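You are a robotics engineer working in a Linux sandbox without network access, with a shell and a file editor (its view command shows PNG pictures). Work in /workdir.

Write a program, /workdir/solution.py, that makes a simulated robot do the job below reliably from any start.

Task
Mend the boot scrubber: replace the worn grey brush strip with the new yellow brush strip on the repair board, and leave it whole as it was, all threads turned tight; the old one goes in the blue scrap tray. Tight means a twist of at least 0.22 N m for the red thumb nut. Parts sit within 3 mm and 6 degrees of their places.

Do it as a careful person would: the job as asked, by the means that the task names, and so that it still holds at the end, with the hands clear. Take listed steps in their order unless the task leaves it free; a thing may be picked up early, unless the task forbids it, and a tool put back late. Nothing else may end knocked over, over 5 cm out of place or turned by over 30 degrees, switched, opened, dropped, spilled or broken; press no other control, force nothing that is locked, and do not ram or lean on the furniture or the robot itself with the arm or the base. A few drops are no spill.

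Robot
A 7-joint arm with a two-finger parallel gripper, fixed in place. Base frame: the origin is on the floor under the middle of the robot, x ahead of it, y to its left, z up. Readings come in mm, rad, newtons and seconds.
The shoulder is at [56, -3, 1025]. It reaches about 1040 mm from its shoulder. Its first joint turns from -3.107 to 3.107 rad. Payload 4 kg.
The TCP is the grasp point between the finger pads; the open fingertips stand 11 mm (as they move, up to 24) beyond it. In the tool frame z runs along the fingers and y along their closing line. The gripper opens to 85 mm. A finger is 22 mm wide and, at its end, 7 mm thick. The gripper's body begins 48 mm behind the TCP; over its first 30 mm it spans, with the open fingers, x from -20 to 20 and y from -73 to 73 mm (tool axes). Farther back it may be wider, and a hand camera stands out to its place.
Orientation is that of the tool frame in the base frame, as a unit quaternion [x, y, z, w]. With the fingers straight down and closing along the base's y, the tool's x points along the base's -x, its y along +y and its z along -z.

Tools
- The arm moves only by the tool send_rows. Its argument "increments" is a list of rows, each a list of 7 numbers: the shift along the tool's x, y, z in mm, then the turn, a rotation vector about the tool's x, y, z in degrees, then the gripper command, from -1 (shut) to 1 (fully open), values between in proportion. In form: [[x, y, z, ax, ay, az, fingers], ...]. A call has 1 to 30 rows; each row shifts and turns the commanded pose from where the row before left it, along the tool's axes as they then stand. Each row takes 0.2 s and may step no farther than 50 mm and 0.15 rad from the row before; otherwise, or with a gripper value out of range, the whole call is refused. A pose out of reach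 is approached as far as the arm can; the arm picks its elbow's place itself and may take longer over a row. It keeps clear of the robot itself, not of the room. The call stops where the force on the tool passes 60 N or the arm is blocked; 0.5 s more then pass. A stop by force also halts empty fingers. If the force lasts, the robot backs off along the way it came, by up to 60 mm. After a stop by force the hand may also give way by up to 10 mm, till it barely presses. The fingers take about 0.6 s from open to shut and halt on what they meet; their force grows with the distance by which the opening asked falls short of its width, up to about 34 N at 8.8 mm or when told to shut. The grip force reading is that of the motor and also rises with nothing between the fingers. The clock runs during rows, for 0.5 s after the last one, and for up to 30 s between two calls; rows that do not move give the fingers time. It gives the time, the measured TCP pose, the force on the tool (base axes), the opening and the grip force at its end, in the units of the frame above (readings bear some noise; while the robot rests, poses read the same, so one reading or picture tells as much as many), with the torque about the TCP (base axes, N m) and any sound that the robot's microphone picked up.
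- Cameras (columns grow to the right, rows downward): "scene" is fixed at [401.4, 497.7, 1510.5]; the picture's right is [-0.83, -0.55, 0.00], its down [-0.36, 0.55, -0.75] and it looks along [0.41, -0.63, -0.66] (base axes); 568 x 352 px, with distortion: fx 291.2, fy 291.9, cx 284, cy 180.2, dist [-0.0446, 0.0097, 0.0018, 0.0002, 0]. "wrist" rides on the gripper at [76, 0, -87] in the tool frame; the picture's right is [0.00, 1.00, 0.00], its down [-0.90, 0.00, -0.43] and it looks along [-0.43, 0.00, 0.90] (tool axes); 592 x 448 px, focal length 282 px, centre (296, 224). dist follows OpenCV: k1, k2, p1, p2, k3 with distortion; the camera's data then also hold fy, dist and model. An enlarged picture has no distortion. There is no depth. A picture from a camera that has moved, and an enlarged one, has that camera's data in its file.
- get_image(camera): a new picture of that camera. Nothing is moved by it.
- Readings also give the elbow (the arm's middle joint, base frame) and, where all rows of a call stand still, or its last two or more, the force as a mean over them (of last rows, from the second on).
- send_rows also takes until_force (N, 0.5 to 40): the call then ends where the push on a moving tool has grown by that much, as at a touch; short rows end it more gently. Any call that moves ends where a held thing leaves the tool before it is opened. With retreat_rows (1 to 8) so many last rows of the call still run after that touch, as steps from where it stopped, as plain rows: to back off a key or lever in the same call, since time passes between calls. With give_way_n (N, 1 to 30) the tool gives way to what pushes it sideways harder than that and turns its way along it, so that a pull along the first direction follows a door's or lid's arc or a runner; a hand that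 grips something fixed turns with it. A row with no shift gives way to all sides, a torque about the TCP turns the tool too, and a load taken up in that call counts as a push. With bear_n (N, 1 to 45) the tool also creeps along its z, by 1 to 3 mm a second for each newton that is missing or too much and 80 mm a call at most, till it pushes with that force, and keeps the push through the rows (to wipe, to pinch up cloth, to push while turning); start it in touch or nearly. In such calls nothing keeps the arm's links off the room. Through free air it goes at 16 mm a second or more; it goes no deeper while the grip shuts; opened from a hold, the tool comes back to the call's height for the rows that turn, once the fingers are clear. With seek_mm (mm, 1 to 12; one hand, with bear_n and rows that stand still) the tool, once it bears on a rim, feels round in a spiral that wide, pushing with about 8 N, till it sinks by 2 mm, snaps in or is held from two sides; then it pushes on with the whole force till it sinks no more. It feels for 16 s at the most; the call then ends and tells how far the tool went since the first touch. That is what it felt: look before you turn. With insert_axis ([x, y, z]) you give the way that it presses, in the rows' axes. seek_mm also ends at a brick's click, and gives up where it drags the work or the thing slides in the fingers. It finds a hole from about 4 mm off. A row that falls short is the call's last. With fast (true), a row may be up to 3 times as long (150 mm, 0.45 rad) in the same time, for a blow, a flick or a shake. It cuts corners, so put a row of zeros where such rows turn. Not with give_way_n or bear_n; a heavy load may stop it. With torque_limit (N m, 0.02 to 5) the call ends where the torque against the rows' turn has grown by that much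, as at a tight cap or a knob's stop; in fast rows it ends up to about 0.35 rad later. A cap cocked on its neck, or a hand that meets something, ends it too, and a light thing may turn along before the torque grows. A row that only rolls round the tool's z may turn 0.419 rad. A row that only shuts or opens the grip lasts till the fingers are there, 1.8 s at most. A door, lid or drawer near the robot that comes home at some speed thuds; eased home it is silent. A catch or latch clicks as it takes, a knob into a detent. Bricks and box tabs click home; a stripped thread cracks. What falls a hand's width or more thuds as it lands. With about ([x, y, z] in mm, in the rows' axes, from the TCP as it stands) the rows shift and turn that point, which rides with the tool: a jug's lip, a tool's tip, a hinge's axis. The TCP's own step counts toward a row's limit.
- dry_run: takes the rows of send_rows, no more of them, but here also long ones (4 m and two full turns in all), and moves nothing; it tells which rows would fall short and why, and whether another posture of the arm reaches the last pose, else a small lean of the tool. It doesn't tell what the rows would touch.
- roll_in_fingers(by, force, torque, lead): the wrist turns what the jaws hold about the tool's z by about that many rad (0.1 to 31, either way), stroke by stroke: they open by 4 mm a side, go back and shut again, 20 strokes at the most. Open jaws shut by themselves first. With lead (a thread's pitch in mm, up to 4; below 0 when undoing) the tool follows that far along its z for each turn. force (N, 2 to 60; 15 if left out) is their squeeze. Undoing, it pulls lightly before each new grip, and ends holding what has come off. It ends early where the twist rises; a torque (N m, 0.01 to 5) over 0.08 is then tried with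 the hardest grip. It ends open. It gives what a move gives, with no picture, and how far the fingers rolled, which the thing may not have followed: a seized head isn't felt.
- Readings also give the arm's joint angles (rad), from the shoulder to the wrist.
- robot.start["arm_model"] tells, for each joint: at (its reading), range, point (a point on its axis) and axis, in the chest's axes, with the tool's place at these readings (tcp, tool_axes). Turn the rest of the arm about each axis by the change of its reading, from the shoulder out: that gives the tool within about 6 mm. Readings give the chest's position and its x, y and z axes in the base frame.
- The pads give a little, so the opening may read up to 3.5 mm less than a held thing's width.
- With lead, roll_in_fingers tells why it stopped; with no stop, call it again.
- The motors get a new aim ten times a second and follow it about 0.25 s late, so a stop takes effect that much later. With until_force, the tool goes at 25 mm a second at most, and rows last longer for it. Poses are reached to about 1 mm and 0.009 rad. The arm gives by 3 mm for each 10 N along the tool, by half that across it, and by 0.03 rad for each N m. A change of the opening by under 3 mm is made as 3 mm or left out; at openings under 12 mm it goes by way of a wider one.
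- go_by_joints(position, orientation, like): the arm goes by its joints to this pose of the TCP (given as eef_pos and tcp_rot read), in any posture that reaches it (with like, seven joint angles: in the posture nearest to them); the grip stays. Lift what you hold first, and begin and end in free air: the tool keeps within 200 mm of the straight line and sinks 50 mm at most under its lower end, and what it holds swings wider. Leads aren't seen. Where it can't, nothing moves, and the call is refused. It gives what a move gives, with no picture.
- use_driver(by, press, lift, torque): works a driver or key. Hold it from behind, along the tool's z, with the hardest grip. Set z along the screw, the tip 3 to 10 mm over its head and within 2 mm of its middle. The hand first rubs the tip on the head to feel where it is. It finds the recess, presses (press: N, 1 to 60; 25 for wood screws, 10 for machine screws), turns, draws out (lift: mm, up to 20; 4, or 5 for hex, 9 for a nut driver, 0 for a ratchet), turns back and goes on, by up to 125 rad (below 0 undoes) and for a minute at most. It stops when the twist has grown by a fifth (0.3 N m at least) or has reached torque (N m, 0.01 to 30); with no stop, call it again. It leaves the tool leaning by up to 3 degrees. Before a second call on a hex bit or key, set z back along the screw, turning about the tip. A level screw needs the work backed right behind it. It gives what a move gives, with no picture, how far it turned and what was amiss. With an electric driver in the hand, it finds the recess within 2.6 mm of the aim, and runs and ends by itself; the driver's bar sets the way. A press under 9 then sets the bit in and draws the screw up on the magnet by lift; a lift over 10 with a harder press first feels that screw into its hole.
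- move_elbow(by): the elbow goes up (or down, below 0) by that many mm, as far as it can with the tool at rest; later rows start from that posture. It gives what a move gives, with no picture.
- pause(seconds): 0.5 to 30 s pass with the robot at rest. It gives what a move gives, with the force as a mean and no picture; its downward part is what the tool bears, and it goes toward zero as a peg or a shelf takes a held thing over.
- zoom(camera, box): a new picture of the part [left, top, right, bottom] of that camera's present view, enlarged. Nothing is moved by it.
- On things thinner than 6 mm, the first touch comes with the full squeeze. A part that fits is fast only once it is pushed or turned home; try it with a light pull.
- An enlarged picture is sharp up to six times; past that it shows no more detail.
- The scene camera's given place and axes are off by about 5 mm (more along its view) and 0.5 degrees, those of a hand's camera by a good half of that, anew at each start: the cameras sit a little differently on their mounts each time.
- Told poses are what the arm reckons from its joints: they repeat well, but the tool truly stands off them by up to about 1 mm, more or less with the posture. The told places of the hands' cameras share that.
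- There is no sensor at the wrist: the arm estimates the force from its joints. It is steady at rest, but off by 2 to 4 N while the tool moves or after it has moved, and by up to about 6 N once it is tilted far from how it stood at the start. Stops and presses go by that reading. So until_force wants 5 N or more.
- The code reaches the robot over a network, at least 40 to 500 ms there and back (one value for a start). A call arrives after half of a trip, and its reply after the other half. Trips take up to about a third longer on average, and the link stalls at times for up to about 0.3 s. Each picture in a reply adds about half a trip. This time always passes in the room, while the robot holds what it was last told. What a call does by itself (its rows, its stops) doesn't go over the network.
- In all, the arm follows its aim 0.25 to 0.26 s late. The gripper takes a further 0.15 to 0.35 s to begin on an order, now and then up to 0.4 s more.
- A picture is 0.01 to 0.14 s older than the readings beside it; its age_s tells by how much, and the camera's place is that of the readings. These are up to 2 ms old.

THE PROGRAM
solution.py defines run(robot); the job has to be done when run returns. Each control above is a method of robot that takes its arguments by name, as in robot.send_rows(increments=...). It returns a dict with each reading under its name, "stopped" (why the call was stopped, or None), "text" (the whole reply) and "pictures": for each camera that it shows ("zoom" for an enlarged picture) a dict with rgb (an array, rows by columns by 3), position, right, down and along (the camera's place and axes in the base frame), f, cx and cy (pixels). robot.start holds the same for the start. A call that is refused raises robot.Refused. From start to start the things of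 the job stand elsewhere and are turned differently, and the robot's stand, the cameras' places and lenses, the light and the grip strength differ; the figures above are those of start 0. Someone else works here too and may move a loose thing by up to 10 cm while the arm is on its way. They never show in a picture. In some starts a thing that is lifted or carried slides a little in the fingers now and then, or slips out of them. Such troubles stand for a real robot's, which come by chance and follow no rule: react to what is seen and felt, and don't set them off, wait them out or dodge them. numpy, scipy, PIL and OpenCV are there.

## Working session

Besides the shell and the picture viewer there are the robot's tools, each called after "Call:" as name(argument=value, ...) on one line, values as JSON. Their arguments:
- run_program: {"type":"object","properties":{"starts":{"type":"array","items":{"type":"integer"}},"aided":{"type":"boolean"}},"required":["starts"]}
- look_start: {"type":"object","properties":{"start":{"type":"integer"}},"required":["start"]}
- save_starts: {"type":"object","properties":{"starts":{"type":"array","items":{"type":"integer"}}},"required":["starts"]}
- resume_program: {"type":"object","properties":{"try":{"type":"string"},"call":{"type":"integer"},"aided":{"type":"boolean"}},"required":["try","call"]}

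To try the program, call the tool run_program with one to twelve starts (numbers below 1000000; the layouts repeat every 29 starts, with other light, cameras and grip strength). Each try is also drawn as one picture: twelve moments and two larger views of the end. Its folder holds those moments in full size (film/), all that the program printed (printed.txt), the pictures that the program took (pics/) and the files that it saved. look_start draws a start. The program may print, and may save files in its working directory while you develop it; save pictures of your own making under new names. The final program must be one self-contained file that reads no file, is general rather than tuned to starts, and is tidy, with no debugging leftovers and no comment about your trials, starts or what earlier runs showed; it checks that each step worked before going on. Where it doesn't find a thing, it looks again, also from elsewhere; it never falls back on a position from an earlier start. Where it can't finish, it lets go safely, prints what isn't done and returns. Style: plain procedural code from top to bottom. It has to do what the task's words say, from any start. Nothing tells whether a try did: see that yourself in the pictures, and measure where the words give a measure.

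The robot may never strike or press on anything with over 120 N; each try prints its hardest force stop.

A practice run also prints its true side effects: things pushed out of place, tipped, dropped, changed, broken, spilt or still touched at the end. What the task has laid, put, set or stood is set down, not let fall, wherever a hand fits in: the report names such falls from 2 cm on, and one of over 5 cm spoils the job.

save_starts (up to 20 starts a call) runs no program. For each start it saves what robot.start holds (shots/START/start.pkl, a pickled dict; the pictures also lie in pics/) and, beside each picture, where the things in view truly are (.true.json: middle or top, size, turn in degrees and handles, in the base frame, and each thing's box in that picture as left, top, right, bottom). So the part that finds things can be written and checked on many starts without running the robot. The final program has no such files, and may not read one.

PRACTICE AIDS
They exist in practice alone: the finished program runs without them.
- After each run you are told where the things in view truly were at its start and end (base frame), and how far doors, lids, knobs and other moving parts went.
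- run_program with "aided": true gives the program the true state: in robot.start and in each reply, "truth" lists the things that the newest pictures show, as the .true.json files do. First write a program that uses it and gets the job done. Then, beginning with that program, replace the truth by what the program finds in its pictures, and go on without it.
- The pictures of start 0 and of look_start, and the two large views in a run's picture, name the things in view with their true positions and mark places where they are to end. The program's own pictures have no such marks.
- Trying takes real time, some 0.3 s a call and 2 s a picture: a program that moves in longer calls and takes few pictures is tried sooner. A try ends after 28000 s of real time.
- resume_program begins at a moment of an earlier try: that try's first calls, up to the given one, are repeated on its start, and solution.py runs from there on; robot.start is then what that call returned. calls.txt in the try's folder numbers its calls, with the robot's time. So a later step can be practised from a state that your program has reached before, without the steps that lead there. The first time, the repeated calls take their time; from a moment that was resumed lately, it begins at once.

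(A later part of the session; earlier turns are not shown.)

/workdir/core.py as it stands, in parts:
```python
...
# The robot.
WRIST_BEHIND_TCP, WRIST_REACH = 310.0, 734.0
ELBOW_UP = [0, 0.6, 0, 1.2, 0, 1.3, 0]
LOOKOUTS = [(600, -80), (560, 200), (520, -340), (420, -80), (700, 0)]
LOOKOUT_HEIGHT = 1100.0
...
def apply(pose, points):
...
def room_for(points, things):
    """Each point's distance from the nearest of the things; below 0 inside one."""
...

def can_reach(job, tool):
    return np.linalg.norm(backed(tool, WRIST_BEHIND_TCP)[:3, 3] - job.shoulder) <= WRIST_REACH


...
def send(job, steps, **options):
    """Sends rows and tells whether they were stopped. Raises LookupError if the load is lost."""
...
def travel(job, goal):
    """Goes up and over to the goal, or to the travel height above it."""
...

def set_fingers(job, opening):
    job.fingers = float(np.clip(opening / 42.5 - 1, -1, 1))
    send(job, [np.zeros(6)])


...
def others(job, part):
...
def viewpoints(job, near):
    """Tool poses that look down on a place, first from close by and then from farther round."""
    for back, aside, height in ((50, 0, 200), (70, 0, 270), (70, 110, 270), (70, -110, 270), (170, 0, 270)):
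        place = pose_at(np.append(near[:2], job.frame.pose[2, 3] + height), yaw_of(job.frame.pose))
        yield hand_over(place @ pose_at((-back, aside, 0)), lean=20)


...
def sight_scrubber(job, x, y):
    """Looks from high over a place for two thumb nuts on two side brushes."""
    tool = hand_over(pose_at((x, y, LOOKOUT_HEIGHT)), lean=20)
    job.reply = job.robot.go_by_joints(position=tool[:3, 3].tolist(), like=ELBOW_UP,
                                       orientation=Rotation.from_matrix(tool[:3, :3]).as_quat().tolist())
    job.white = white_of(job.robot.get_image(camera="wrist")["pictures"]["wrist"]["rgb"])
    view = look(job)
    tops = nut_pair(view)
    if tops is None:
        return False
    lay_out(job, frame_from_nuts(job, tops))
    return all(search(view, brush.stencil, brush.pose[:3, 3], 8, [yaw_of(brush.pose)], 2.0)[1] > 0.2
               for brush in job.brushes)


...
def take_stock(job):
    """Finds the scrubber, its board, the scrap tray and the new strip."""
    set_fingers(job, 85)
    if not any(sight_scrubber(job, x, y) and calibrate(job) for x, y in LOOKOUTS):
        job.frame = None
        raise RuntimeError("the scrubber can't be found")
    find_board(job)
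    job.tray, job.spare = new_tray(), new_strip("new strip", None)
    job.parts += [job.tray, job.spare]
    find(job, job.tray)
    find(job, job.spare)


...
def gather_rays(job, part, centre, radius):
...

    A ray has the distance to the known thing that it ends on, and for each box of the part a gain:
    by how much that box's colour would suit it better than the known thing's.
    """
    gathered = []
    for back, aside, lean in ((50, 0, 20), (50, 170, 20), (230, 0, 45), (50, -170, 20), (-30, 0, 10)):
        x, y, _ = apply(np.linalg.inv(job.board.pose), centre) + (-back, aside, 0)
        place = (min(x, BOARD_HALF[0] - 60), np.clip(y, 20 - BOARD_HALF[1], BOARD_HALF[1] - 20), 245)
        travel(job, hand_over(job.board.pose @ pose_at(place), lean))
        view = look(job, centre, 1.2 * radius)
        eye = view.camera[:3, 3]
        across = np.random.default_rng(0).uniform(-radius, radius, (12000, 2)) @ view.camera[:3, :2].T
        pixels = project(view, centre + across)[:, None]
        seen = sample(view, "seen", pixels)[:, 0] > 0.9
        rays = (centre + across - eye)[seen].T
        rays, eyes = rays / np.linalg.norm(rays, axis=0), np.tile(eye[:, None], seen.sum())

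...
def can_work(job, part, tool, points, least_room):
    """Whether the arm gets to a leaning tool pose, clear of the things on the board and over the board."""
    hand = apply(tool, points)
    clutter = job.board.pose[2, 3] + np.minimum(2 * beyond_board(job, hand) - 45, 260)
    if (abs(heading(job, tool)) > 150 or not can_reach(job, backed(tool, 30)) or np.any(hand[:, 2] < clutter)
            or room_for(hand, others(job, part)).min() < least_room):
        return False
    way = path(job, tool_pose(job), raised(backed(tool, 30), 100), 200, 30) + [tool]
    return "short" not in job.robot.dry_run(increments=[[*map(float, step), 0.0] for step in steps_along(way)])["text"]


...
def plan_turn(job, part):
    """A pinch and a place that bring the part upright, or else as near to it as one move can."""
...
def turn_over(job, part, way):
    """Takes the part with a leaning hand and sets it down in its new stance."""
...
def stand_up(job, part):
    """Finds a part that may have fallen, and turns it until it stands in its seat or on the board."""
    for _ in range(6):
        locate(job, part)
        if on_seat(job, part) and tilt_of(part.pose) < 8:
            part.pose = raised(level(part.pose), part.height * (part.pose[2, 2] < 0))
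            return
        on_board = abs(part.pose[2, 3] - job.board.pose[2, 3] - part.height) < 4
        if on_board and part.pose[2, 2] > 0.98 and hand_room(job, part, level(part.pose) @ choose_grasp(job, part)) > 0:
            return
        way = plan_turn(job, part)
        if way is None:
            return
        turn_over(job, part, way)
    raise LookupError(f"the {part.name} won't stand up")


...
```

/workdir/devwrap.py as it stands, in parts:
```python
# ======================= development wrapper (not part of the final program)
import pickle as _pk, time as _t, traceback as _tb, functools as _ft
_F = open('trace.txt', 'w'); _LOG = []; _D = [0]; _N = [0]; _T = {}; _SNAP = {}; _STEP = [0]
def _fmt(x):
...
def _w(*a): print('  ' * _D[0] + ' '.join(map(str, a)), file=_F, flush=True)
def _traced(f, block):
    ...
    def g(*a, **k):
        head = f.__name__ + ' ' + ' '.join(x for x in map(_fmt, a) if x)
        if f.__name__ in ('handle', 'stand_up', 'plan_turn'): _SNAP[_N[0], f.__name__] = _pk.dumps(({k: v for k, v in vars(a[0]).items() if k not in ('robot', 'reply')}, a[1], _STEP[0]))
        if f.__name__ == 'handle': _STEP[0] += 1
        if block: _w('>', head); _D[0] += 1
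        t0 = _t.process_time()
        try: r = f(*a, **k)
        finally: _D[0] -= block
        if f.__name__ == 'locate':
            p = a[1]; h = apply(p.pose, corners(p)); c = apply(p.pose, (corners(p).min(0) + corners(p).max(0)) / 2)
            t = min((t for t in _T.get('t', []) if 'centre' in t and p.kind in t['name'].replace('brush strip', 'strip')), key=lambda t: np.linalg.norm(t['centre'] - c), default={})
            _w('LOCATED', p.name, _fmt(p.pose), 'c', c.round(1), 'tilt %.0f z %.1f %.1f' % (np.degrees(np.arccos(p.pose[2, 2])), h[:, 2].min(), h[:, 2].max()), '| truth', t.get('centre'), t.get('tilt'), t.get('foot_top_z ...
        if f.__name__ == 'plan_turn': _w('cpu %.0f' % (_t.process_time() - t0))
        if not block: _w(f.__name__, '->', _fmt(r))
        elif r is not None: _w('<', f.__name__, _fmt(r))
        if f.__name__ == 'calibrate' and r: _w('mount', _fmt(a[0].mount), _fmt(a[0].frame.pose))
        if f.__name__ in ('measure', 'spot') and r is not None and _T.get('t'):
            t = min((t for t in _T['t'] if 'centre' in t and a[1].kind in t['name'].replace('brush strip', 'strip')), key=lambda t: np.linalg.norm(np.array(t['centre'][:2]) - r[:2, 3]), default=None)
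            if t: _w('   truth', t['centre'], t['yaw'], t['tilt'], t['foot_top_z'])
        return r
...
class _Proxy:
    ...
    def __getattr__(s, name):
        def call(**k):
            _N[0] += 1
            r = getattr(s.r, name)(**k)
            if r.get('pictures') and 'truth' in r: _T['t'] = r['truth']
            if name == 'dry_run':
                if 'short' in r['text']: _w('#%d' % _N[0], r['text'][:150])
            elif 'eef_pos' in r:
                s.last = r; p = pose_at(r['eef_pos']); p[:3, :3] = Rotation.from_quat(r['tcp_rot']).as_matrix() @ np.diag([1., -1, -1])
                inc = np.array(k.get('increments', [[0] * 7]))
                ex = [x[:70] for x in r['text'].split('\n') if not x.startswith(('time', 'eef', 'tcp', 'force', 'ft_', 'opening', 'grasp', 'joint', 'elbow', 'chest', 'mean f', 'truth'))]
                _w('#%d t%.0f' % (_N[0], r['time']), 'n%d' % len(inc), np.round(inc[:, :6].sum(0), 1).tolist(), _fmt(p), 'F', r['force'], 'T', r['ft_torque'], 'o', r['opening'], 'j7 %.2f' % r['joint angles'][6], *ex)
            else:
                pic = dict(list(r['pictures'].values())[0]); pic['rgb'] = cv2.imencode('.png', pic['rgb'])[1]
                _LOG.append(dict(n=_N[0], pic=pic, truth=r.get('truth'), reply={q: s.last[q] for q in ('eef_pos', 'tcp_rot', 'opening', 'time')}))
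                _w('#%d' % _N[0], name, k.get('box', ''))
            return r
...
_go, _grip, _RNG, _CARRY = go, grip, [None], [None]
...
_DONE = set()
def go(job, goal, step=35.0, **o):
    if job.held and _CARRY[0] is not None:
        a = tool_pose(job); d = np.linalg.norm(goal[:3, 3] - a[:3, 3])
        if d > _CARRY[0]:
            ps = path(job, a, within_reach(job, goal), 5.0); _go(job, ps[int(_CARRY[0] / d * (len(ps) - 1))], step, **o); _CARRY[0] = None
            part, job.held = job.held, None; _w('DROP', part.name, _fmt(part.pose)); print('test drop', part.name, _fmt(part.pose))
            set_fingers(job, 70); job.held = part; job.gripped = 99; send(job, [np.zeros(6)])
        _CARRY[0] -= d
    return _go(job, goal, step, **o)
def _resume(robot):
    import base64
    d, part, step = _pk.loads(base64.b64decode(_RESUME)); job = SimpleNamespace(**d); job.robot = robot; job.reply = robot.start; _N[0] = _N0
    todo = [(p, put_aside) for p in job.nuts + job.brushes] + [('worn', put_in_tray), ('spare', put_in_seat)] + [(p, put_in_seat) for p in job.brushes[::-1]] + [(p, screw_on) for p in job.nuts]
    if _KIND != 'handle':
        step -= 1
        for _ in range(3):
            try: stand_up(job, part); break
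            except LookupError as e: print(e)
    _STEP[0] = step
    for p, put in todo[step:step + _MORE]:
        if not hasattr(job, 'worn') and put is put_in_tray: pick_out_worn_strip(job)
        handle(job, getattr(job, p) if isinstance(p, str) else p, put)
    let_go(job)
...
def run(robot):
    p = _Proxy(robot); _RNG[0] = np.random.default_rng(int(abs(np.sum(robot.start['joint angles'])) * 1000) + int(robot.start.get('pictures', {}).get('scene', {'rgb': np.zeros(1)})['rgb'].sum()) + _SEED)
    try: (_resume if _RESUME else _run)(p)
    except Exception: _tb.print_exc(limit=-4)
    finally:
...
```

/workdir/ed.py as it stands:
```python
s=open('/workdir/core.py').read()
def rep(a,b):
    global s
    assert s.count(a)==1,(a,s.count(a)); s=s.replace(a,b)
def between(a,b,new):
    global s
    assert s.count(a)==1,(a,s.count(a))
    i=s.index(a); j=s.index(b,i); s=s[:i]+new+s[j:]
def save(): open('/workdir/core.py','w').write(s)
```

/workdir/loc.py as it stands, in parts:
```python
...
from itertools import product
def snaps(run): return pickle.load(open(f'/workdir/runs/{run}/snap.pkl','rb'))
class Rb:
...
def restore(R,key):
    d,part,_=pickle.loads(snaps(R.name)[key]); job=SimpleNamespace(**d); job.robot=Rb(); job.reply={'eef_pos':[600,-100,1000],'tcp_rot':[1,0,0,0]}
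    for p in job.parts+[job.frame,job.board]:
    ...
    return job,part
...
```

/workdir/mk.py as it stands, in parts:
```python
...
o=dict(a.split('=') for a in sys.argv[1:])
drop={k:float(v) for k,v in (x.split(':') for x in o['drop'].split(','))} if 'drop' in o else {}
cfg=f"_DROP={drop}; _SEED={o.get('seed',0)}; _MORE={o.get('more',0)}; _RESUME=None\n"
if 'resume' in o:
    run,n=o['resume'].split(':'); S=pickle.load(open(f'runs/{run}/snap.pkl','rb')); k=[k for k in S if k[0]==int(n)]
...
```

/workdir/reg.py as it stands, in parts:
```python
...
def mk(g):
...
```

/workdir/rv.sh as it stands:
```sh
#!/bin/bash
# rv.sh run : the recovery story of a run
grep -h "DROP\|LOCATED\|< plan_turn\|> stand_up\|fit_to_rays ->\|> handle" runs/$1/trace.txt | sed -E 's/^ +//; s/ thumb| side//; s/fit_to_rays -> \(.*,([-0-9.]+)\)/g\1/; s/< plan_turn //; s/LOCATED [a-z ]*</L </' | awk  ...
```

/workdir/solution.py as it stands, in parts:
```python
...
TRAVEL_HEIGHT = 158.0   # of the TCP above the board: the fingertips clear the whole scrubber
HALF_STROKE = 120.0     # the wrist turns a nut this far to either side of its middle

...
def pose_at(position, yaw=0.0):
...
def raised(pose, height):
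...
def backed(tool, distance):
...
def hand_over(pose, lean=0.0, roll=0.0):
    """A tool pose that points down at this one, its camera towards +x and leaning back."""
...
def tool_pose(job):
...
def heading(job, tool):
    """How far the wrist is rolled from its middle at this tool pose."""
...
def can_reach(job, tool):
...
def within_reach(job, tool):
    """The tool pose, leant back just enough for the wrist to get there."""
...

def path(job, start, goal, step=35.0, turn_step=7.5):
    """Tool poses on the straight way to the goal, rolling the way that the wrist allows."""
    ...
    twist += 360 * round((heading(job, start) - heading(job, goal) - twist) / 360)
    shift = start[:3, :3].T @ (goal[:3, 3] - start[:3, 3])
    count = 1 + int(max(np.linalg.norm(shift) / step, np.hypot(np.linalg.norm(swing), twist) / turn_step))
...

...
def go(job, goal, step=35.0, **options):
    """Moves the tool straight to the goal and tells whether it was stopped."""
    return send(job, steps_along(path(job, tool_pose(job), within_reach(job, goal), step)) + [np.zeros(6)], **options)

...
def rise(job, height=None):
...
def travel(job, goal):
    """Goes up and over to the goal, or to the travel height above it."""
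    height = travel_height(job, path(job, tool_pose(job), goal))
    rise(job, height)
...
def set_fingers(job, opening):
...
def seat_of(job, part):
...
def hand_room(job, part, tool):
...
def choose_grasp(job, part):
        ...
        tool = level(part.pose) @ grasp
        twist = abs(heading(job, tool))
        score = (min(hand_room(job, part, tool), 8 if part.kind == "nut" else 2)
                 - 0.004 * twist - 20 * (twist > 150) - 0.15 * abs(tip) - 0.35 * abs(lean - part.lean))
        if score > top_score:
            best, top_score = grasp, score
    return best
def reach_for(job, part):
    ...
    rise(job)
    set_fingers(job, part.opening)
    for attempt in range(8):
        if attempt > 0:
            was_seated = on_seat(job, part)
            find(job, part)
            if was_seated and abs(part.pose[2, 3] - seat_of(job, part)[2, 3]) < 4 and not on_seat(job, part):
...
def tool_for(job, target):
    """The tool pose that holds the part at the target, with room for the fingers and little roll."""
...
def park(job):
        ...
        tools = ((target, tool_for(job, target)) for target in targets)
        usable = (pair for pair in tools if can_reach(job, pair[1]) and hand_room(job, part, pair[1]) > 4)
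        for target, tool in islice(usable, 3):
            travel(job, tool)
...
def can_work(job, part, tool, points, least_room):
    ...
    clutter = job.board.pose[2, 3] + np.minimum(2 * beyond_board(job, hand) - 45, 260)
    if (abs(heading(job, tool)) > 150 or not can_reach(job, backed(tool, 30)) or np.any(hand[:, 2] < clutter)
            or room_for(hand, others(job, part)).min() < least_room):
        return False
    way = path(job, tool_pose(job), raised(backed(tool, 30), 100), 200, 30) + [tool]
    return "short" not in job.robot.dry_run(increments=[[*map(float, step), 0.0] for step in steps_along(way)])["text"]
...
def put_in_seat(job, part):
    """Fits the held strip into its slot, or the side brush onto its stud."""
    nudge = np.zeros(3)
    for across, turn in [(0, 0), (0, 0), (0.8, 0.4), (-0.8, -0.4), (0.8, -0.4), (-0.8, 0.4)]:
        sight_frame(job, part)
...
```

```bash
cd /workdir && cat > tmp/e.py <<'E'
import sys; sys.path.insert(0,'/workdir')
import ed
ed.between('def path(job, start, goal','    shift = start[:3, :3].T @','''def path(job, goal, step=35.0, turn_step=7.5):
    """Tool poses on the straight way to the goal; a long roll goes the way round that the wrist allows."""
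    start = tool_pose(job)
    turn = start[:3, :3].T @ goal[:3, :3]
    twist = np.degrees(np.arctan2(turn[1, 0] - turn[0, 1], turn[0, 0] + turn[1, 1]))
    swing = Rotation.from_matrix(turn @ pose_at(0, -twist)[:3, :3]).as_rotvec(degrees=True)
    if abs(twist) > 20:
        twist += 360 * round((np.degrees(job.reply["joint angles"][6]) - heading(job, goal) - twist) / 360)
''')
ed.rep('path(job, tool_pose(job), within_reach(job, goal), step)','path(job, within_reach(job, goal), step)')
ed.rep('path(job, tool_pose(job), goal))','path(job, goal))')
ed.rep('path(job, tool_pose(job), raised(backed(tool, 30), 100), 200, 30)','path(job, raised(backed(tool, 30), 100), 200, 30)')
ed.rep('HALF_STROKE = 120.0 ','MOST_ROLL = 150.0       # of the wrist, to either side of its middle\nHALF_STROKE = 120.0 ')
ed.rep('''        twist = abs(heading(job, tool))
        score = (min(hand_room(job, part, tool), 8 if part.kind == "nut" else 2)
                 - 0.004 * twist - 20 * (twist > 150) - 0.15 * abs(tip) - 0.35 * abs(lean - part.lean))
''','''        twist = abs(heading(job, tool))
        backwards = part.kind == "brush" and abs(heading(job, seat_of(job, part) @ grasp)) > 90
        score = (min(hand_room(job, part, tool), 8 if part.kind == "nut" else 2) - 0.004 * twist
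                 - 20 * (twist > MOST_ROLL) - 10 * backwards - 0.15 * abs(tip) - 0.35 * abs(lean - part.lean))
''')
ed.rep('''    set_fingers(job, part.opening)
    rise(job)


def pick_up''','''    set_fingers(job, part.opening)


def pick_up''')
ed.rep('''        usable = (pair for pair in tools if can_reach(job, pair[1]) and hand_room(job, part, pair[1]) > 4)
''','''        usable = ((target, tool) for target, tool in tools
                  if can_reach(job, tool) and abs(heading(job, tool)) < MOST_ROLL and hand_room(job, part, tool) > 4)
''')
ed.rep('abs(heading(job, tool)) > 150 or not','abs(heading(job, tool)) > MOST_ROLL or not')
ed.rep('''    nudge = np.zeros(3)
    for across''','''    if abs(heading(job, tool_for(job, seat_of(job, part)))) > 100 + 50 * (part.kind == "strip"):
        return False
    nudge = np.zeros(3)
    for across''')
ed.rep('> 100 + 50 * (part.kind == "strip"):','> MOST_ROLL - 20:')
ed.save()
s=open('/workdir/devwrap.py').read()
s=s.replace("ps = path(job, a, within_reach(job, goal), 5.0); _go(job, ps[int(_CARRY[0] / d * (len(ps) - 1))], step, **o); _CARRY[0] = None",
"""ps = path(job, within_reach(job, goal), 5.0); _go(job, ps[int(_CARRY[0] / d * (len(ps) - 1))], step, **o); _CARRY[0] = None
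            if _TIP and tool_pose(job)[2, 3] > job.frame.pose[2, 3] + 140:
                _go(job, raised(tool_pose(job), 15)); _go(job, hand_over(pose_at(tool_pose(job)[:3, 3]), 62))""")
s=s.replace("        if f.__name__ == 'handle': _STEP[0] += 1","        if f.__name__ == 'handle': _STEP[0] += 1\n        if f.__name__ == 'handle' and _STEP[0] > _STOP: raise RuntimeError('test end')")
s=s.replace("import pickle as _pk,","import warnings; warnings.simplefilter('ignore', UserWarning)\nimport pickle as _pk,")
open('/workdir/devwrap.py','w').write(s)
s=open('/workdir/mk.py').read()
s=s.replace("_RESUME=None\\n","_TIP={o.get('tip',0)}; _STOP={o.get('stop',99)}; _RESUME=None\\n")
open('/workdir/mk.py','w').write(s)
s=open('/workdir/loc.py').read()
s=s.replace("'tcp_rot':[1,0,0,0]}","'tcp_rot':[1,0,0,0],'joint angles':[0]*7}")
open('/workdir/loc.py','w').write(s)
E
python3 tmp/e.py; python3 mk.py drop=nut:1 tip=1 stop=2 seed=2; tail -1 solution.py
```

```text
1415 lines
_DROP={'nut': 1.0}; _SEED=2; _MORE=0; _TIP=1; _STOP=2; _RESUME=None
```

Call:
run_program(starts=[0,12,7,26], aided=true)

```text
start 0: the program ran to its end; ended at 412 s after 225 calls; force stops 0; side effects: none; picture: runs/027_start0/film.png
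truly, at the start (base frame, mm): yellow brush strip middle [569.0, -190.0, 786.0], turned -90.0 degrees; yellow brush strip middle [625.0, -15.0, 778.0], turned 0.0 degrees; yellow brush strip middle [677.0, -190.0, 786.0], turned -90.0 degrees; yellow brush strip middle [731.0, -190.0, 786.0], turned -90.0 degrees; black side brush middle [650.0, -105.0, 821.0], turned -90.0 degrees; black side brush middle [650.0, -275.0, 821.0], turned 90.0 degrees; red thumb nut middle [650.0, -95.0, 865.0], turned -90.0 degrees; red thumb nut middle [650.0, -285.0, 865.0], turned -90.0 degrees; worn grey brush strip middle [623.0, -190.0, 785.0], turned -90.0 degrees; scrap tray top [625.0, 88.0, 763.0], turned -90.0 degrees
truly, at the end (base frame, mm): yellow brush strip middle [569.0, -190.0, 786.0], turned -90.0 degrees; yellow brush strip middle [625.0, -15.0, 778.0], turned 0.0 degrees; yellow brush strip middle [677.0, -190.0, 786.0], turned -90.0 degrees; yellow brush strip middle [731.0, -190.0, 786.0], turned -90.0 degrees; black side brush middle [650.0, -105.0, 821.0], turned -90.0 degrees; black side brush middle [650.0, -274.0, 821.0], turned 90.0 degrees; red thumb nut middle [502.0, -66.0, 767.0], turned -66.0 degrees; red thumb nut middle [618.0, -370.0, 767.0], turned 30.0 degrees; worn grey brush strip middle [623.0, -190.0, 785.0], turned -90.0 degrees; scrap tray top [625.0, 88.0, 763.0], turned -90.0 degrees; boot scrubber frame middle [650.0, -190.0, 813.0], turned -90.0 degrees; repair board middle [625.0, -190.0, 754.0], turned -90.0 degrees; blue scrap tray middle [625.0, 88.0, 774.0], turned -90.0 degrees
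test drop right thumb nut <617.5 -370.1 835.0|120.2 0.2 -0.1>
Trying again: the right thumb nut slipped out of the fingers.
Stopped: test end. Not done: take off the side brushes; pick out the worn strip; lay the worn strip in the scrap tray; fit the new strip; put back the side brushes; screw on and tighten the thumb nuts; check the scrubber.
calls 225 time 411.8

start 12: the program ran to its end; ended at 420 s after 218 calls; force stops 0; side effects: none; picture: runs/027_start12/film.png
truly, at the start (base frame, mm): yellow brush strip middle [569.0, -40.0, 786.0], turned -90.0 degrees; yellow brush strip middle [625.0, 135.0, 778.0], turned 0.0 degrees; yellow brush strip middle [677.0, -40.0, 786.0], turned -90.0 degrees; yellow brush strip middle [731.0, -40.0, 786.0], turned -90.0 degrees; black side brush middle [650.0, 44.0, 821.0], turned -90.0 degrees; black side brush middle [650.0, -125.0, 821.0], turned 90.0 degrees; red thumb nut middle [650.0, 55.0, 865.0], turned -90.0 degrees; red thumb nut middle [650.0, -135.0, 865.0], turned -90.0 degrees; worn grey brush strip middle [623.0, -40.0, 785.0], turned -90.0 degrees; scrap tray top [625.0, 238.0, 763.0], turned -90.0 degrees; boot scrubber frame middle [650.0, -40.0, 813.0], turned -90.0 degrees; repair board middle [625.0, -40.0, 754.0], turned -90.0 degrees
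truly, at the end (base frame, mm): yellow brush strip middle [569.0, -41.0, 786.0], turned -90.0 degrees; yellow brush strip middle [625.0, 135.0, 778.0], turned 0.0 degrees; yellow brush strip middle [677.0, -41.0, 786.0], turned -90.0 degrees; yellow brush strip middle [731.0, -40.0, 786.0], turned -90.0 degrees; black side brush middle [650.0, 44.0, 821.0], turned -90.0 degrees; black side brush middle [650.0, -125.0, 821.0], turned 90.0 degrees; red thumb nut middle [508.0, 84.0, 767.0], turned -58.0 degrees; red thumb nut middle [621.0, -220.0, 767.0], turned 138.0 degrees; worn grey brush strip middle [623.0, -41.0, 785.0], turned -90.0 degrees; scrap tray top [625.0, 238.0, 763.0], turned -90.0 degrees; boot scrubber frame middle [650.0, -41.0, 813.0], turned -90.0 degrees; repair board middle [625.0, -40.0, 754.0], turned -90.0 degrees; blue scrap tray middle [625.0, 238.0, 774.0], turned -90.0 degrees
test drop left thumb nut <507.6 85.6 856.3|44.9 0.1 0.1>
Trying again: the left thumb nut slipped out of the fingers.
Stopped: test end. Not done: take off the side brushes; pick out the worn strip; lay the worn strip in the scrap tray; fit the new strip; put back the side brushes; screw on and tighten the thumb nuts; check the scrubber.
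calls 218 time 420.4

start 7: the program ran to its end; ended at 409 s after 207 calls; force stops 0; side effects: none; picture: runs/027_start7/film.png
truly, at the start (base frame, mm): yellow brush strip middle [669.0, -90.0, 786.0], turned -90.0 degrees; yellow brush strip middle [637.0, 82.0, 778.0], turned -11.0 degrees; yellow brush strip middle [777.0, -90.0, 786.0], turned -90.0 degrees; yellow brush strip middle [831.0, -90.0, 786.0], turned -90.0 degrees; black side brush middle [750.0, -6.0, 821.0], turned -90.0 degrees; black side brush middle [750.0, -175.0, 821.0], turned 90.0 degrees; red thumb nut middle [750.0, 5.0, 865.0], turned -90.0 degrees; red thumb nut middle [750.0, -185.0, 865.0], turned -90.0 degrees; worn grey brush strip middle [723.0, -90.0, 785.0], turned -90.0 degrees; scrap tray top [725.0, 188.0, 763.0], turned -90.0 degrees
truly, at the end (base frame, mm): yellow brush strip middle [669.0, -90.0, 786.0], turned -90.0 degrees; yellow brush strip middle [637.0, 82.0, 778.0], turned -11.0 degrees; yellow brush strip middle [777.0, -90.0, 786.0], turned -90.0 degrees; yellow brush strip middle [831.0, -90.0, 786.0], turned -90.0 degrees; black side brush middle [750.0, -5.0, 821.0], turned -90.0 degrees; black side brush middle [750.0, -174.0, 821.0], turned 90.0 degrees; red thumb nut middle [607.0, -25.0, 767.0], turned 135.0 degrees; red thumb nut middle [722.0, -270.0, 767.0], turned 150.0 degrees; worn grey brush strip middle [723.0, -90.0, 785.0], turned -90.0 degrees; scrap tray top [725.0, 188.0, 763.0], turned -90.0 degrees; boot scrubber frame middle [750.0, -90.0, 813.0], turned -90.0 degrees; repair board middle [725.0, -90.0, 754.0], turned -90.0 degrees; blue scrap tray middle [725.0, 188.0, 774.0], turned -90.0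 degrees
test drop left thumb nut <607.5 -25.0 850.8|104.7 0.1 0.1>
Trying again: the left thumb nut slipped out of the fingers.
Stopped: test end. Not done: take off the side brushes; pick out the worn strip; lay the worn strip in the scrap tray; fit the new strip; put back the side brushes; screw on and tighten the thumb nuts; check the scrubber.
calls 207 time 408.6

start 26: the program ran to its end; ended at 390 s after 215 calls; force stops 0; side effects: none; picture: runs/027_start26/film.png
truly, at the start (base frame, mm): yellow brush strip middle [569.0, -40.0, 786.0], turned -90.0 degrees; yellow brush strip middle [592.0, 140.0, 778.0], turned 0.0 degrees; yellow brush strip middle [677.0, -40.0, 786.0], turned -90.0 degrees; yellow brush strip middle [731.0, -40.0, 786.0], turned -90.0 degrees; black side brush middle [650.0, 44.0, 821.0], turned -90.0 degrees; black side brush middle [650.0, -125.0, 821.0], turned 90.0 degrees; red thumb nut middle [650.0, 55.0, 865.0], turned -90.0 degrees; red thumb nut middle [650.0, -135.0, 865.0], turned -90.0 degrees; worn grey brush strip middle [623.0, -40.0, 785.0], turned -90.0 degrees; scrap tray top [625.0, 238.0, 763.0], turned -90.0 degrees; boot scrubber frame middle [650.0, -40.0, 813.0], turned -90.0 degrees; repair board middle [625.0, -40.0, 754.0], turned -90.0 degrees
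truly, at the end (base frame, mm): yellow brush strip middle [569.0, -40.0, 786.0], turned -90.0 degrees; yellow brush strip middle [592.0, 140.0, 778.0], turned 0.0 degrees; yellow brush strip middle [677.0, -40.0, 786.0], turned -90.0 degrees; yellow brush strip middle [731.0, -40.0, 786.0], turned -90.0 degrees; black side brush middle [650.0, 44.0, 821.0], turned -90.0 degrees; black side brush middle [650.0, -125.0, 821.0], turned 90.0 degrees; red thumb nut middle [502.0, 24.0, 767.0], turned 4.0 degrees; red thumb nut middle [617.0, -219.0, 767.0], turned 133.0 degrees; worn grey brush strip middle [623.0, -40.0, 785.0], turned -90.0 degrees; scrap tray top [625.0, 238.0, 763.0], turned -90.0 degrees; boot scrubber frame middle [650.0, -40.0, 813.0], turned -90.0 degrees; repair board middle [625.0, -40.0, 754.0], turned -90.0 degrees; blue scrap tray middle [625.0, 238.0, 774.0], turned -90.0 degrees
test drop right thumb nut <617.4 -219.3 869.8|105.4 0.2 -0.1>
Trying again: the right thumb nut slipped out of the fingers.
Stopped: test end. Not done: take off the side brushes; pick out the worn strip; lay the worn strip in the scrap tray; fit the new strip; put back the side brushes; screw on and tighten the thumb nuts; check the scrubber.
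calls 215 time 390.3
```

```bash
cd /workdir && cat > tmp/e.py <<'E'
s=open('/workdir/devwrap.py').read()
i=s.index("            if _TIP and tool_pose"); j=s.index("            part, job.held = job.held, None; _w('DROP'")
s=s[:i]+s[j:]
s=s.replace("def _resume(robot):","""_set_down = set_down
def set_down(job, target):
    if _TIP and (_STEP[0], 'tip') not in _DONE:
        _DONE.add((_STEP[0], 'tip')); part = job.held; p = apply(job.board.pose, (-90, -270 if _STEP[0] % 2 else -200, 160))
        travel(job, hand_over(pose_at(p), _RNG[0].uniform(70, 88))); _go(job, raised(tool_pose(job), -_RNG[0].uniform(30, 60)))
        job.held = None; _w('DROP', part.name, _fmt(part.pose)); print('test drop', part.name, _fmt(part.pose))
        set_fingers(job, 70); job.held = part; job.gripped = 99; send(job, [np.zeros(6)])
    return _set_down(job, target)
def _resume(robot):""")
open('/workdir/devwrap.py','w').write(s)
E
python3 tmp/e.py; python3 mk.py tip=1 stop=2 seed=2
```

```text
1415 lines
```

Call:
run_program(starts=[12,7], aided=true)

```text
start 12: the program ran to its end; ended at 2411 s after 10525 calls; force stops 0; side effects: none; picture: runs/028_start12/film.png
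truly, at the start (base frame, mm): yellow brush strip middle [569.0, -40.0, 786.0], turned -90.0 degrees; yellow brush strip middle [625.0, 135.0, 778.0], turned 0.0 degrees; yellow brush strip middle [677.0, -40.0, 786.0], turned -90.0 degrees; yellow brush strip middle [731.0, -40.0, 786.0], turned -90.0 degrees; black side brush middle [650.0, 44.0, 821.0], turned -90.0 degrees; black side brush middle [650.0, -125.0, 821.0], turned 90.0 degrees; red thumb nut middle [650.0, 55.0, 865.0], turned -90.0 degrees; red thumb nut middle [650.0, -135.0, 865.0], turned -90.0 degrees; worn grey brush strip middle [623.0, -40.0, 785.0], turned -90.0 degrees; scrap tray top [625.0, 238.0, 763.0], turned -90.0 degrees; boot scrubber frame middle [650.0, -40.0, 813.0], turned -90.0 degrees; repair board middle [625.0, -40.0, 754.0], turned -90.0 degrees
truly, at the end (base frame, mm): yellow brush strip middle [569.0, -40.0, 786.0], turned -90.0 degrees; yellow brush strip middle [625.0, 135.0, 778.0], turned 0.0 degrees; yellow brush strip middle [677.0, -40.0, 786.0], turned -90.0 degrees; yellow brush strip middle [731.0, -40.0, 786.0], turned -90.0 degrees; black side brush middle [650.0, 44.0, 821.0], turned -90.0 degrees; black side brush middle [650.0, -125.0, 821.0], turned 90.0 degrees; red thumb nut middle [509.0, -221.0, 767.0], turned 147.0 degrees; red thumb nut middle [617.0, -220.0, 767.0], turned -13.0 degrees; worn grey brush strip middle [623.0, -40.0, 785.0], turned -90.0 degrees; scrap tray top [625.0, 238.0, 763.0], turned -90.0 degrees; boot scrubber frame middle [650.0, -40.0, 813.0], turned -90.0 degrees; repair board middle [625.0, -40.0, 754.0], turned -90.0 degrees; blue scrap tray middle [625.0, 238.0, 774.0], turned -90.0 degrees
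test drop right thumb nut <542.6 -309.6 884.8|94.9 42.9 -82.9>
Trying again: the right thumb nut slipped out of the fingers.
test drop left thumb nut <542.6 -239.7 880.4|92.6 24.6 -83.2>
Trying again: the left thumb nut slipped out of the fingers.
Trying again: the fingers can't get round the left thumb nut.
Trying again: the fingers can't get round the left thumb nut.
Trying again: the fingers can't get round the left thumb nut.
Trying again: the fingers can't get round the left thumb nut.
Trying again: the fingers can't get round the left thumb nut.
Trying again: the fingers can't get round the left thumb nut.
Trying again: the fingers can't get round the left thumb nut.
Stopped: the left thumb nut couldn't be put in its place. Not done: take off the thumb nuts; take off the side brushes; pick out the worn strip; lay the worn strip in the scrap tray; fit the new strip; put back the side brushes; screw on and tighten the thumb nuts; check the scrubber.
calls 10525 time 2411.3

start 7: the program ran to its end; ended at 731 s after 382 calls; force stops 0; side effects: none; picture: runs/028_start7/film.png
truly, at the start (base frame, mm): yellow brush strip middle [669.0, -90.0, 786.0], turned -90.0 degrees; yellow brush strip middle [637.0, 82.0, 778.0], turned -11.0 degrees; yellow brush strip middle [777.0, -90.0, 786.0], turned -90.0 degrees; yellow brush strip middle [831.0, -90.0, 786.0], turned -90.0 degrees; black side brush middle [750.0, -6.0, 821.0], turned -90.0 degrees; black side brush middle [750.0, -175.0, 821.0], turned 90.0 degrees; red thumb nut middle [750.0, 5.0, 865.0], turned -90.0 degrees; red thumb nut middle [750.0, -185.0, 865.0], turned -90.0 degrees; worn grey brush strip middle [723.0, -90.0, 785.0], turned -90.0 degrees; scrap tray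 top [725.0, 188.0, 763.0], turned -90.0 degrees
truly, at the end (base frame, mm): yellow brush strip middle [669.0, -90.0, 786.0], turned -90.0 degrees; yellow brush strip middle [637.0, 82.0, 778.0], turned -11.0 degrees; yellow brush strip middle [777.0, -90.0, 786.0], turned -90.0 degrees; yellow brush strip middle [831.0, -90.0, 786.0], turned -90.0 degrees; black side brush middle [750.0, -6.0, 821.0], turned -90.0 degrees; black side brush middle [750.0, -175.0, 821.0], turned 90.0 degrees; red thumb nut middle [608.0, -26.0, 767.0], turned -173.0 degrees; red thumb nut middle [722.0, -269.0, 767.0], turned -12.0 degrees; worn grey brush strip middle [723.0, -90.0, 785.0], turned -90.0 degrees; scrap tray top [725.0, 188.0, 763.0], turned -90.0 degrees; boot scrubber frame middle [750.0, -90.0, 813.0], turned -90.0 degrees; repair board middle [725.0, -90.0, 754.0], turned -90.0 degrees; blue scrap tray middle [725.0, 188.0, 774.0], turned -90.0 degrees
test drop right thumb nut <642.2 -360.3 875.2|93.3 44.7 -84.5>
Trying again: the right thumb nut slipped out of the fingers.
test drop left thumb nut <639.1 -290.3 877.9|100.7 27.9 -67.5>
Trying again: the left thumb nut slipped out of the fingers.
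Stopped: test end. Not done: take off the side brushes; pick out the worn strip; lay the worn strip in the scrap tray; fit the new strip; put back the side brushes; screw on and tighten the thumb nuts; check the scrubber.
calls 382 time 731.2
```

```bash
cd /workdir; for r in 12 7; do echo == $r; ./rv.sh 028_start$r 1 40; done
```

```text
== 12

> handle right nut put_aside
DROP right nut <542.6 -309.6 884.8|94.9 42.9 -82.9>
g0.96 g0.96
L <545.9 -308.5 777.0|110.5 -80.7 -110.2> c [ 554.4 -308.4  777.5] tilt 93 z 760.1 794.4 | truth [553.0, -308.0, 776.0] 90 [754.0, 798.0] cpu 15
way w34 tool <538.0 -310.2 791.8|177.6 28.0 -7.1> lean 29 -> <622.7 -225.1 778.0|180.0 0.0 0.0> lean 65 cost -2.4 g0.94 g0.91
L <621.0 -224.2 777.1|-13.5 1.0 -1.1> c [ 620.8 -224.3  768.6] tilt 1 z 759.9 777.5 | truth [621.0, -225.0, 767.0] 0 [759.0, 776.0] cpu 16
> handle left nut put_aside
DROP left nut <542.6 -239.7 880.4|92.6 24.6 -83.2>
g0.95 g0.89
L <526.8 -240.4 760.4|-96.8 1.5 179.9> c [ 526.7 -240.6  768.9] tilt 178 z 759.9 777.6 | truth [527.0, -241.0, 767.0] 180 [759.0, 776.0] cpu 15
way w34 tool <527.0 -238.7 786.5|83.2 -6.5 0.1> lean 7 -> <497.8 -5.0 761.0|-90.0 0.0 180.0> lean 5 cost -3.6
g0.91 g0.90
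L <526.7 -240.4 760.2|-156.2 -0.6 179.2> c [ 526.8 -240.5  768.7] tilt 179 z 759.9 777.4 | truth [527.0, -241.0, 767.0] 180 [759.0, 776.0] cpu 15
way w34 tool <531.6 -239.9 787.1|8.7 -9.2 0.6> lean 9 -> <507.7 -220.0 761.0|180.0 0.0 180.0> lean 10 cost -2.9 g0.92 g0.90
L <508.6 -220.1 760.6|116.6 -1.0 -179.7> c [ 508.7 -220.3  769.1] tilt 179 z 760.3 777.8 | truth [509.0, -221.0, 767.0] 180 [759.0, 776.0] cpu 16
way w34 tool <510.7 -218.9 786.7|41.5 -5.0 1.0> lean 5 -> <497.8 -5.0 761.0|90.0 0.0 180.0> lean 5 cost -3.5
g0.92 g0.89
L <508.6 -220.3 760.7|169.6 -0.0 178.9> c [ 508.6 -220.5  769.2] tilt 179 z 760.3 777.8 | truth [509.0, -221.0, 767.0] 180 [759.0, 776.0] cpu 16
way w34 tool <508.9 -218.5 786.8|79.5 -6.1 0.0> lean 6 -> <497.8 -5.0 761.0|90.0 0.0 180.0> lean 5 cost -4.0
g0.91 g0.90
L <508.6 -220.1 760.9|-10.9 1.1 -178.6> c [ 508.8 -220.3  769.4] tilt 178 z 760.3 778.1 | truth [509.0, -221.0, 767.0] 180 [759.0, 776.0] cpu 15
way w34 tool <507.5 -216.4 787.9|109.1 -11.7 0.3> lean 12 -> <507.7 -220.0 761.0|180.0 0.0 180.0> lean 10 cost -3.7
g0.93 g0.90
L <508.5 -220.2 760.7|-69.8 0.6 179.9> c [ 508.5 -220.3  769.2] tilt 179 z 760.5 777.8 | truth [509.0, -221.0, 767.0] 180 [759.0, 776.0] cpu 16
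way w34 tool <510.1 -218.7 786.8|50.1 -5.2 0.5> lean 5 -> <497.8 -5.0 761.0|-90.0 0.0 180.0> lean 5 cost -3.8
g0.92 g0.90
L <508.6 -220.3 760.4|-102.9 0.2 -179.8> c [ 508.5 -220.3  768.9] tilt 180 z 760.3 777.5 | truth [509.0, -221.0, 767.0] 180 [759.0, 776.0] cpu 16
way w34 tool <510.1 -218.6 786.5|47.1 -5.2 -0.1> lean 5 -> <497.8 -5.0 761.0|90.0 0.0 180.0> lean 5 cost -3.8
g0.92 g0.90
L <508.6 -220.2 760.5|-40.5 0.4 -179.5> c [ 508.6 -220.3  769. ] tilt 179 z 760.3 777.6 | truth [509.0, -221.0, 767.0] 180 [759.0, 776.0] cpu 16
way w34 tool <509.6 -218.4 786.6|64.5 -5.6 0.3> lean 6 -> <497.8 -5.0 761.0|-90.0 0.0 180.0> lean 5 cost -3.7

== 7

> handle right nut put_aside
DROP right nut <642.2 -360.3 875.2|93.3 44.7 -84.5>
g0.90 g0.96
L <644.6 -359.8 776.6|-91.4 8.0 93.7> c [ 653.1 -360.1  777.2] tilt 94 z 759.8 794.0 | truth [652.0, -360.0, 776.0] 90 [754.0, 798.0] cpu 14
way w34 tool <636.7 -357.7 791.4|-178.5 28.5 7.9> lean 29 -> <722.2 -275.2 777.2|-0.0 0.0 0.0> lean 65 cost -2.3 g0.95 g0.91
L <722.2 -274.7 776.3|-81.7 1.1 -0.5> c [ 722.1 -274.5  767.8] tilt 1 z 759.1 776.7 | truth [722.0, -275.0, 767.0] 0 [759.0, 776.0] cpu 16
> handle left nut put_aside
DROP left nut <639.1 -290.3 877.9|100.7 27.9 -67.5>
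g0.93 g0.91
L <617.6 -290.1 760.2|134.3 -0.6 -179.8> c [ 617.6 -290.2  768.7] tilt 179 z 760.0 777.3 | truth [618.0, -290.0, 767.0] 180 [759.0, 776.0] cpu 14
way w34 tool <606.0 -283.3 782.5|-30.7 -64.4 -0.0> lean 64 -> <582.2 -85.2 777.1|180.0 90.0 0.0> lean 25 cost -2.2 g0.95 g0.97
L <581.7 -87.0 776.1|-115.4 -81.8 115.9> c [590.2 -86.9 776.6] tilt 94 z 759.3 793.5 | truth [589.0, -87.0, 776.0] 90 [756.0, 796.0] cpu 14
way w34 tool <573.3 -88.9 789.9|-6.2 -43.2 10.2> lean 44 -> <612.2 -330.2 777.2|180.0 0.0 0.0> lean 50 cost -1.8 g0.94 g0.91
L <612.9 -335.0 776.3|-44.6 1.2 0.1> c [ 612.8 -334.9  767.8] tilt 1 z 759.1 776.7 | truth [613.0, -335.0, 767.0] 0 [759.0, 776.0] cpu 16
```

```bash
cd /workdir && f=runs/028_start12/trace.txt; a=$(grep -n "LOCATED left" $f | sed -n 1p | cut -d: -f1); b=$(grep -n "LOCATED left" $f | sed -n 2p | cut -d: -f1); sed -n "$a,${b}p" $f | grep "short" | sed -E 's/^ *#[0-9]+ //; s/[0-9]+(\.[0-9]+)? (mm|deg|rad)/N \2/g; s/row[s]? [0-9]+( to [0-9]+)?/row N/g' | sort | uniq -c | sort -rn | head -12; sed -n "$a,${b}p" $f | grep -v "short" | grep -A22 "< plan_turn" | cut -c1-250
```

```text
    343 would fall short: row N, 2, 3, 4, 5 (row N: joint 3, 5 at its end (1 is at the shoulder); short by N mm and N rad; another posture of the arm r
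    322 would fall short: row N, 2, 3 (row N: joint 3, 5 at its end (1 is at the shoulder); short by N mm and N rad; another posture of the arm reaches
    122 would fall short: row N, 2, 3, 4, 5, 6 (row N: joint 3, 5 at its end (1 is at the shoulder); short by N mm and N rad; another posture of the ar
     72 would fall short: row N, 3, 4, 5, 6 (row N: joint 3, 7 at its end (1 is at the shoulder); short by N mm and N rad; another posture of the arm r
     48 would fall short: row N, 2, 3, 4 (row N: joint 3, 5 at its end (1 is at the shoulder); short by N mm and N rad; another posture of the arm reac
     32 would fall short: row N, 3, 4, 5 (row N: joint 3, 7 at its end (1 is at the shoulder); short by N mm and N rad; another posture of the arm reac
     30 would fall short: row N, 2, 3, 4, 5, 6, 7, 8 (row N: joint 3, 5 at its end (1 is at the shoulder); short by N mm and N rad; another posture of 
     30 would fall short: row N, 2 (row N: joint 3, 5 at its end (1 is at the shoulder); short by N mm and N rad; another posture of the arm reaches th
     22 would fall short: row N, 3, 4, 5 (row N: joint 3, 5 at its end (1 is at the shoulder); short by N mm and N rad; another posture of the arm reac
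     16 would fall short: row N, 2, 3, 4 (row N: joint 3, 5 at its end (1 is at the shoulder); short by N mm and N rad; another posture of the arm reach
     15 would fall short: row N, 2 (row N: joint 3, 5 at its end (1 is at the shoulder); short by N mm and N rad; another posture of the arm reaches t
     14 would fall short: row N, 3, 4, 5, 6, 7, 8 (row N: joint 3, 5, 7 at its end (1 is at the shoulder); short by N mm and N rad; another posture of 
    < plan_turn way w34 tool <527.0 -238.7 786.5|83.2 -6.5 0.1> lean 7 -> <497.8 -5.0 761.0|-90.0 0.0 180.0> lean 5 cost -3.6
    > turn_over left thumb nut way w34 tool <527.0 -238.7 786.5|83.2 -6.5 0.1> lean 7 -> <497.8 -5.0 761.0|-90.0 0.0 180.0> lean 5 cost -3.6
      #1601 t785 n1 [0.0, 0.0, 0.0, 0.0, 0.0, 0.0] <556.8 -241.0 1006.1|-0.4 -10.8 1.0> F [-2.5, -0.6, 0.1] T [0.22, -0.5, -0.12] o 46.0 j7 -2.58
      #1602 t789 n13 [-35.8, -14.7, 82.8, 9.9, -3.5, -82.9] <525.2 -246.4 919.1|83.3 -7.7 -0.5> F [-3.2, -1.0, -0.9] T [0.44, -0.58, 0.02] o 46.0 j7 -1.07
      > lower <526.2 -245.5 846.1|83.2 -6.5 -179.9>
        #1603 t789 n16 [-8.0, 0.6, 72.6, 0.6, -1.2, 0.1] <525.2 -246.4 919.2|83.3 -7.7 -0.5> F [-3.3, -1.0, -0.8] T [0.42, -0.59, 0.03] o 46.0 j7 -1.07 out of reach, approached as far as the arm can: row 1 (row 1: joint 3,
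      < lower 73.09
  #1604 t790 n1 [0.0, 0.0, 0.0, 0.0, 0.0, 0.0] <525.2 -246.4 919.2|83.3 -7.7 -0.5> F [-3.3, -1.0, -0.9] T [0.43, -0.58, 0.02] o 54.0 j7 -1.07
  #1605 t792 n4 [0.0, 0.0, -40.0, 0.0, -0.0, -0.0] <523.5 -251.5 959.3|83.3 -7.7 -0.7> F [-0.9, -0.4, -0.6] T [0.14, -0.27, -0.09] o 54.0 j7 -1.08
  > stand_up left thumb nut
    > locate left thumb nut
      #1606 t795 n13 [-13.0, -34.9, -52.9, -16.3, 8.1, 81.9] <477.4 -240.0 1006.6|-0.1 -19.8 0.1> F [-0.9, -1.3, 0.6] T [0.19, -0.29, -0.17] o 54.0 j7 -2.37
      #1607 zoom [19, 0, 577, 422]
      #1608 t798 n7 [-1.0, -169.6, 0.6, -0.1, 0.2, -0.1] <476.8 -70.6 1005.4|-0.2 -20.1 -0.1> F [-3.0, -1.6, 0.5] T [0.3, -0.54, -0.04] o 54.0 j7 -2.84
      #1609 zoom [34, 0, 592, 422]
      #1610 t801 n10 [-152.2, 170.1, -92.7, 0.2, 24.9, -0.2] <297.3 -240.6 1006.0|0.1 -44.9 -0.1> F [-0.2, 1.6, 1.8] T [-0.02, 0.09, -0.37] o 54.0 j7 -0.96
      #1611 zoom [68, 0, 526, 347]
      #1612 t803 n9 [147.4, 119.6, 99.6, -0.0, -24.9, 0.1] <476.7 -359.2 1005.2|-0.3 -20.0 0.2> F [-2.7, -0.2, 0.3] T [0.25, -0.37, 0.07] o 54.0 j7 -2.26
      #1613 zoom [0, 0, 559, 423]
      #1614 t806 n6 [76.7, -119.0, 21.5, -0.1, -10.0, -0.2] <555.8 -241.3 1005.8|0.1 -10.8 1.1> F [-1.6, -0.9, 0.8] T [0.22, -0.39, 0.04] o 54.0 j7 -2.57
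      #1615 zoom [26, 22, 574, 436]
      fit_to_rays -> (<527.3 -240.0 761.8|-32.8 -1.0 -173.5>,0.91)
      #1616 t813 n4 [-76.8, -0.9, -19.0, -1.2, 9.2, 0.0] <476.5 -239.9 1007.3|0.3 -19.1 -1.6> F [0.4, -0.1, -0.3] T [0.04, -0.01, -0.1] o 54.0 j7 -2.41
```

```bash
cd /workdir && cat > tmp/e.py <<'E'
import sys; sys.path.insert(0,'/workdir')
import ed
ed.rep('WRIST_BEHIND_TCP, WRIST_REACH = 310.0, 734.0\n','WRIST_BEHIND_TCP, WRIST_REACH = 310.0, 734.0\nWRIST_CLEARANCE = 190.0  # nearer than this to the first joint\'s axis, the arm winds itself up\n')
ed.rep('''def can_reach(job, tool):
    return np.linalg.norm(backed(tool, WRIST_BEHIND_TCP)[:3, 3] - job.shoulder) <= WRIST_REACH
''','''def wrist_from_shoulder(job, tool):
    return backed(tool, WRIST_BEHIND_TCP)[:3, 3] - job.shoulder


def can_reach(job, tool):
    return np.linalg.norm(wrist_from_shoulder(job, tool)) <= WRIST_REACH


def uncramped(job, tool):
    """The tool pose, moved ahead if the wrist would come too near the shoulder."""
    return pose_at((max(WRIST_CLEARANCE - wrist_from_shoulder(job, tool)[0], 0), 0, 0)) @ tool
''')
ed.rep('''def set_fingers(job, opening):''','''def go_to_lookout(job, x, y):
    """Takes the hand high over a place, with the arm in its usual posture."""
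    tool = hand_over(pose_at((x, y, LOOKOUT_HEIGHT)), lean=20)
    if job.frame is not None:
        travel(job, tool)
    job.reply = job.robot.go_by_joints(position=tool[:3, 3].tolist(), like=ELBOW_UP,
                                       orientation=Rotation.from_matrix(tool[:3, :3]).as_quat().tolist())


def set_fingers(job, opening):''')
ed.rep('''    tool = hand_over(pose_at((x, y, LOOKOUT_HEIGHT)), lean=20)
    job.reply = job.robot.go_by_joints(position=tool[:3, 3].tolist(), like=ELBOW_UP,
                                       orientation=Rotation.from_matrix(tool[:3, :3]).as_quat().tolist())
    job.white =''','''    job.frame = None
    go_to_lookout(job, x, y)
    job.white =''')
ed.rep('yield hand_over(place @ pose_at((-back, aside, 0)), lean=20)','yield uncramped(job, hand_over(place @ pose_at((-back, aside, 0)), lean=20))')
ed.rep('travel(job, hand_over(job.board.pose @ pose_at(place), lean))','travel(job, uncramped(job, hand_over(job.board.pose @ pose_at(place), lean)))')
ed.rep('''            or room_for(hand, others(job, part)).min() < least_room):
''','''            or np.hypot(*wrist_from_shoulder(job, backed(tool, 30))[:2]) < WRIST_CLEARANCE
            or room_for(hand, others(job, part)).min() < least_room):
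''')
ed.rep('''        way = plan_turn(job, part)
        if way is None:
            return
        turn_over(job, part, way)
''','''        go_to_lookout(job, *LOOKOUTS[0])
        way = plan_turn(job, part)
        if way is None:
            return
        turn_over(job, part, way)
        go_to_lookout(job, *LOOKOUTS[0])
''')
ed.save()
s=open('/workdir/devwrap.py').read()
s=s.replace("""            r = getattr(s.r, name)(**k)""","""            if _N[0] > 2500: raise KeyboardInterrupt
            r = getattr(s.r, name)(**k)""").replace("except Exception: _tb","except (Exception, KeyboardInterrupt): _tb")
s=s.replace("'j7 %.2f' % r['joint angles'][6]","'j7 %.2f' % r['joint angles'][6], *(['J', np.round(r['joint angles'], 1).tolist()] if max(abs(r['joint angles'][2]), abs(r['joint angles'][4])) > 1.5 or name == 'go_by_joints' else [])")
open('/workdir/devwrap.py','w').write(s)
E
python3 tmp/e.py; grep -n "sight_scrubber" -A22 core.py | sed -n 1,26p;  python3 mk.py tip=1 stop=2 seed=2
```

```text
720:def sight_scrubber(job, x, y):
721-    """Looks from high over a place for two thumb nuts on two side brushes."""
722-    job.frame = None
723-    go_to_lookout(job, x, y)
724-    job.white = white_of(job.robot.get_image(camera="wrist")["pictures"]["wrist"]["rgb"])
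725-    view = look(job)
726-    tops = nut_pair(view)
727-    if tops is None:
728-        return False
729-    lay_out(job, frame_from_nuts(job, tops))
730-    return all(search(view, brush.stencil, brush.pose[:3, 3], 8, [yaw_of(brush.pose)], 2.0)[1] > 0.2
731-               for brush in job.brushes)
732-
733-
734-def calibrate(job):
735-    """Finds how the hand camera truly sits, from views of both nuts' holes from near and far."""
736-    sightings = []
737-    for index, nut in enumerate(job.nuts):
738-        inward = -np.sign(nut.seat[1, 3])
739-        for back, aside, height, turn, lean in ((50, 130, 170, 0, 20), (50, 0, 170, 0, 20), (0, 0, 60, 0, 22),
740-                                                (0, 0, 35, 80, 0), (0, 0, 35, -80, 0), (25, 0, 40, 0, 0)):
741-            place = pose_at(nut.pose[:3, 3], yaw_of(job.frame.pose) + turn)
742-            travel(job, hand_over(place @ pose_at((-back, inward * aside, height)), lean))
--
784:    if not any(sight_scrubber(job, x, y) and calibrate(job) for x, y in LOOKOUTS):
785-        job.frame = None
1436 lines
```

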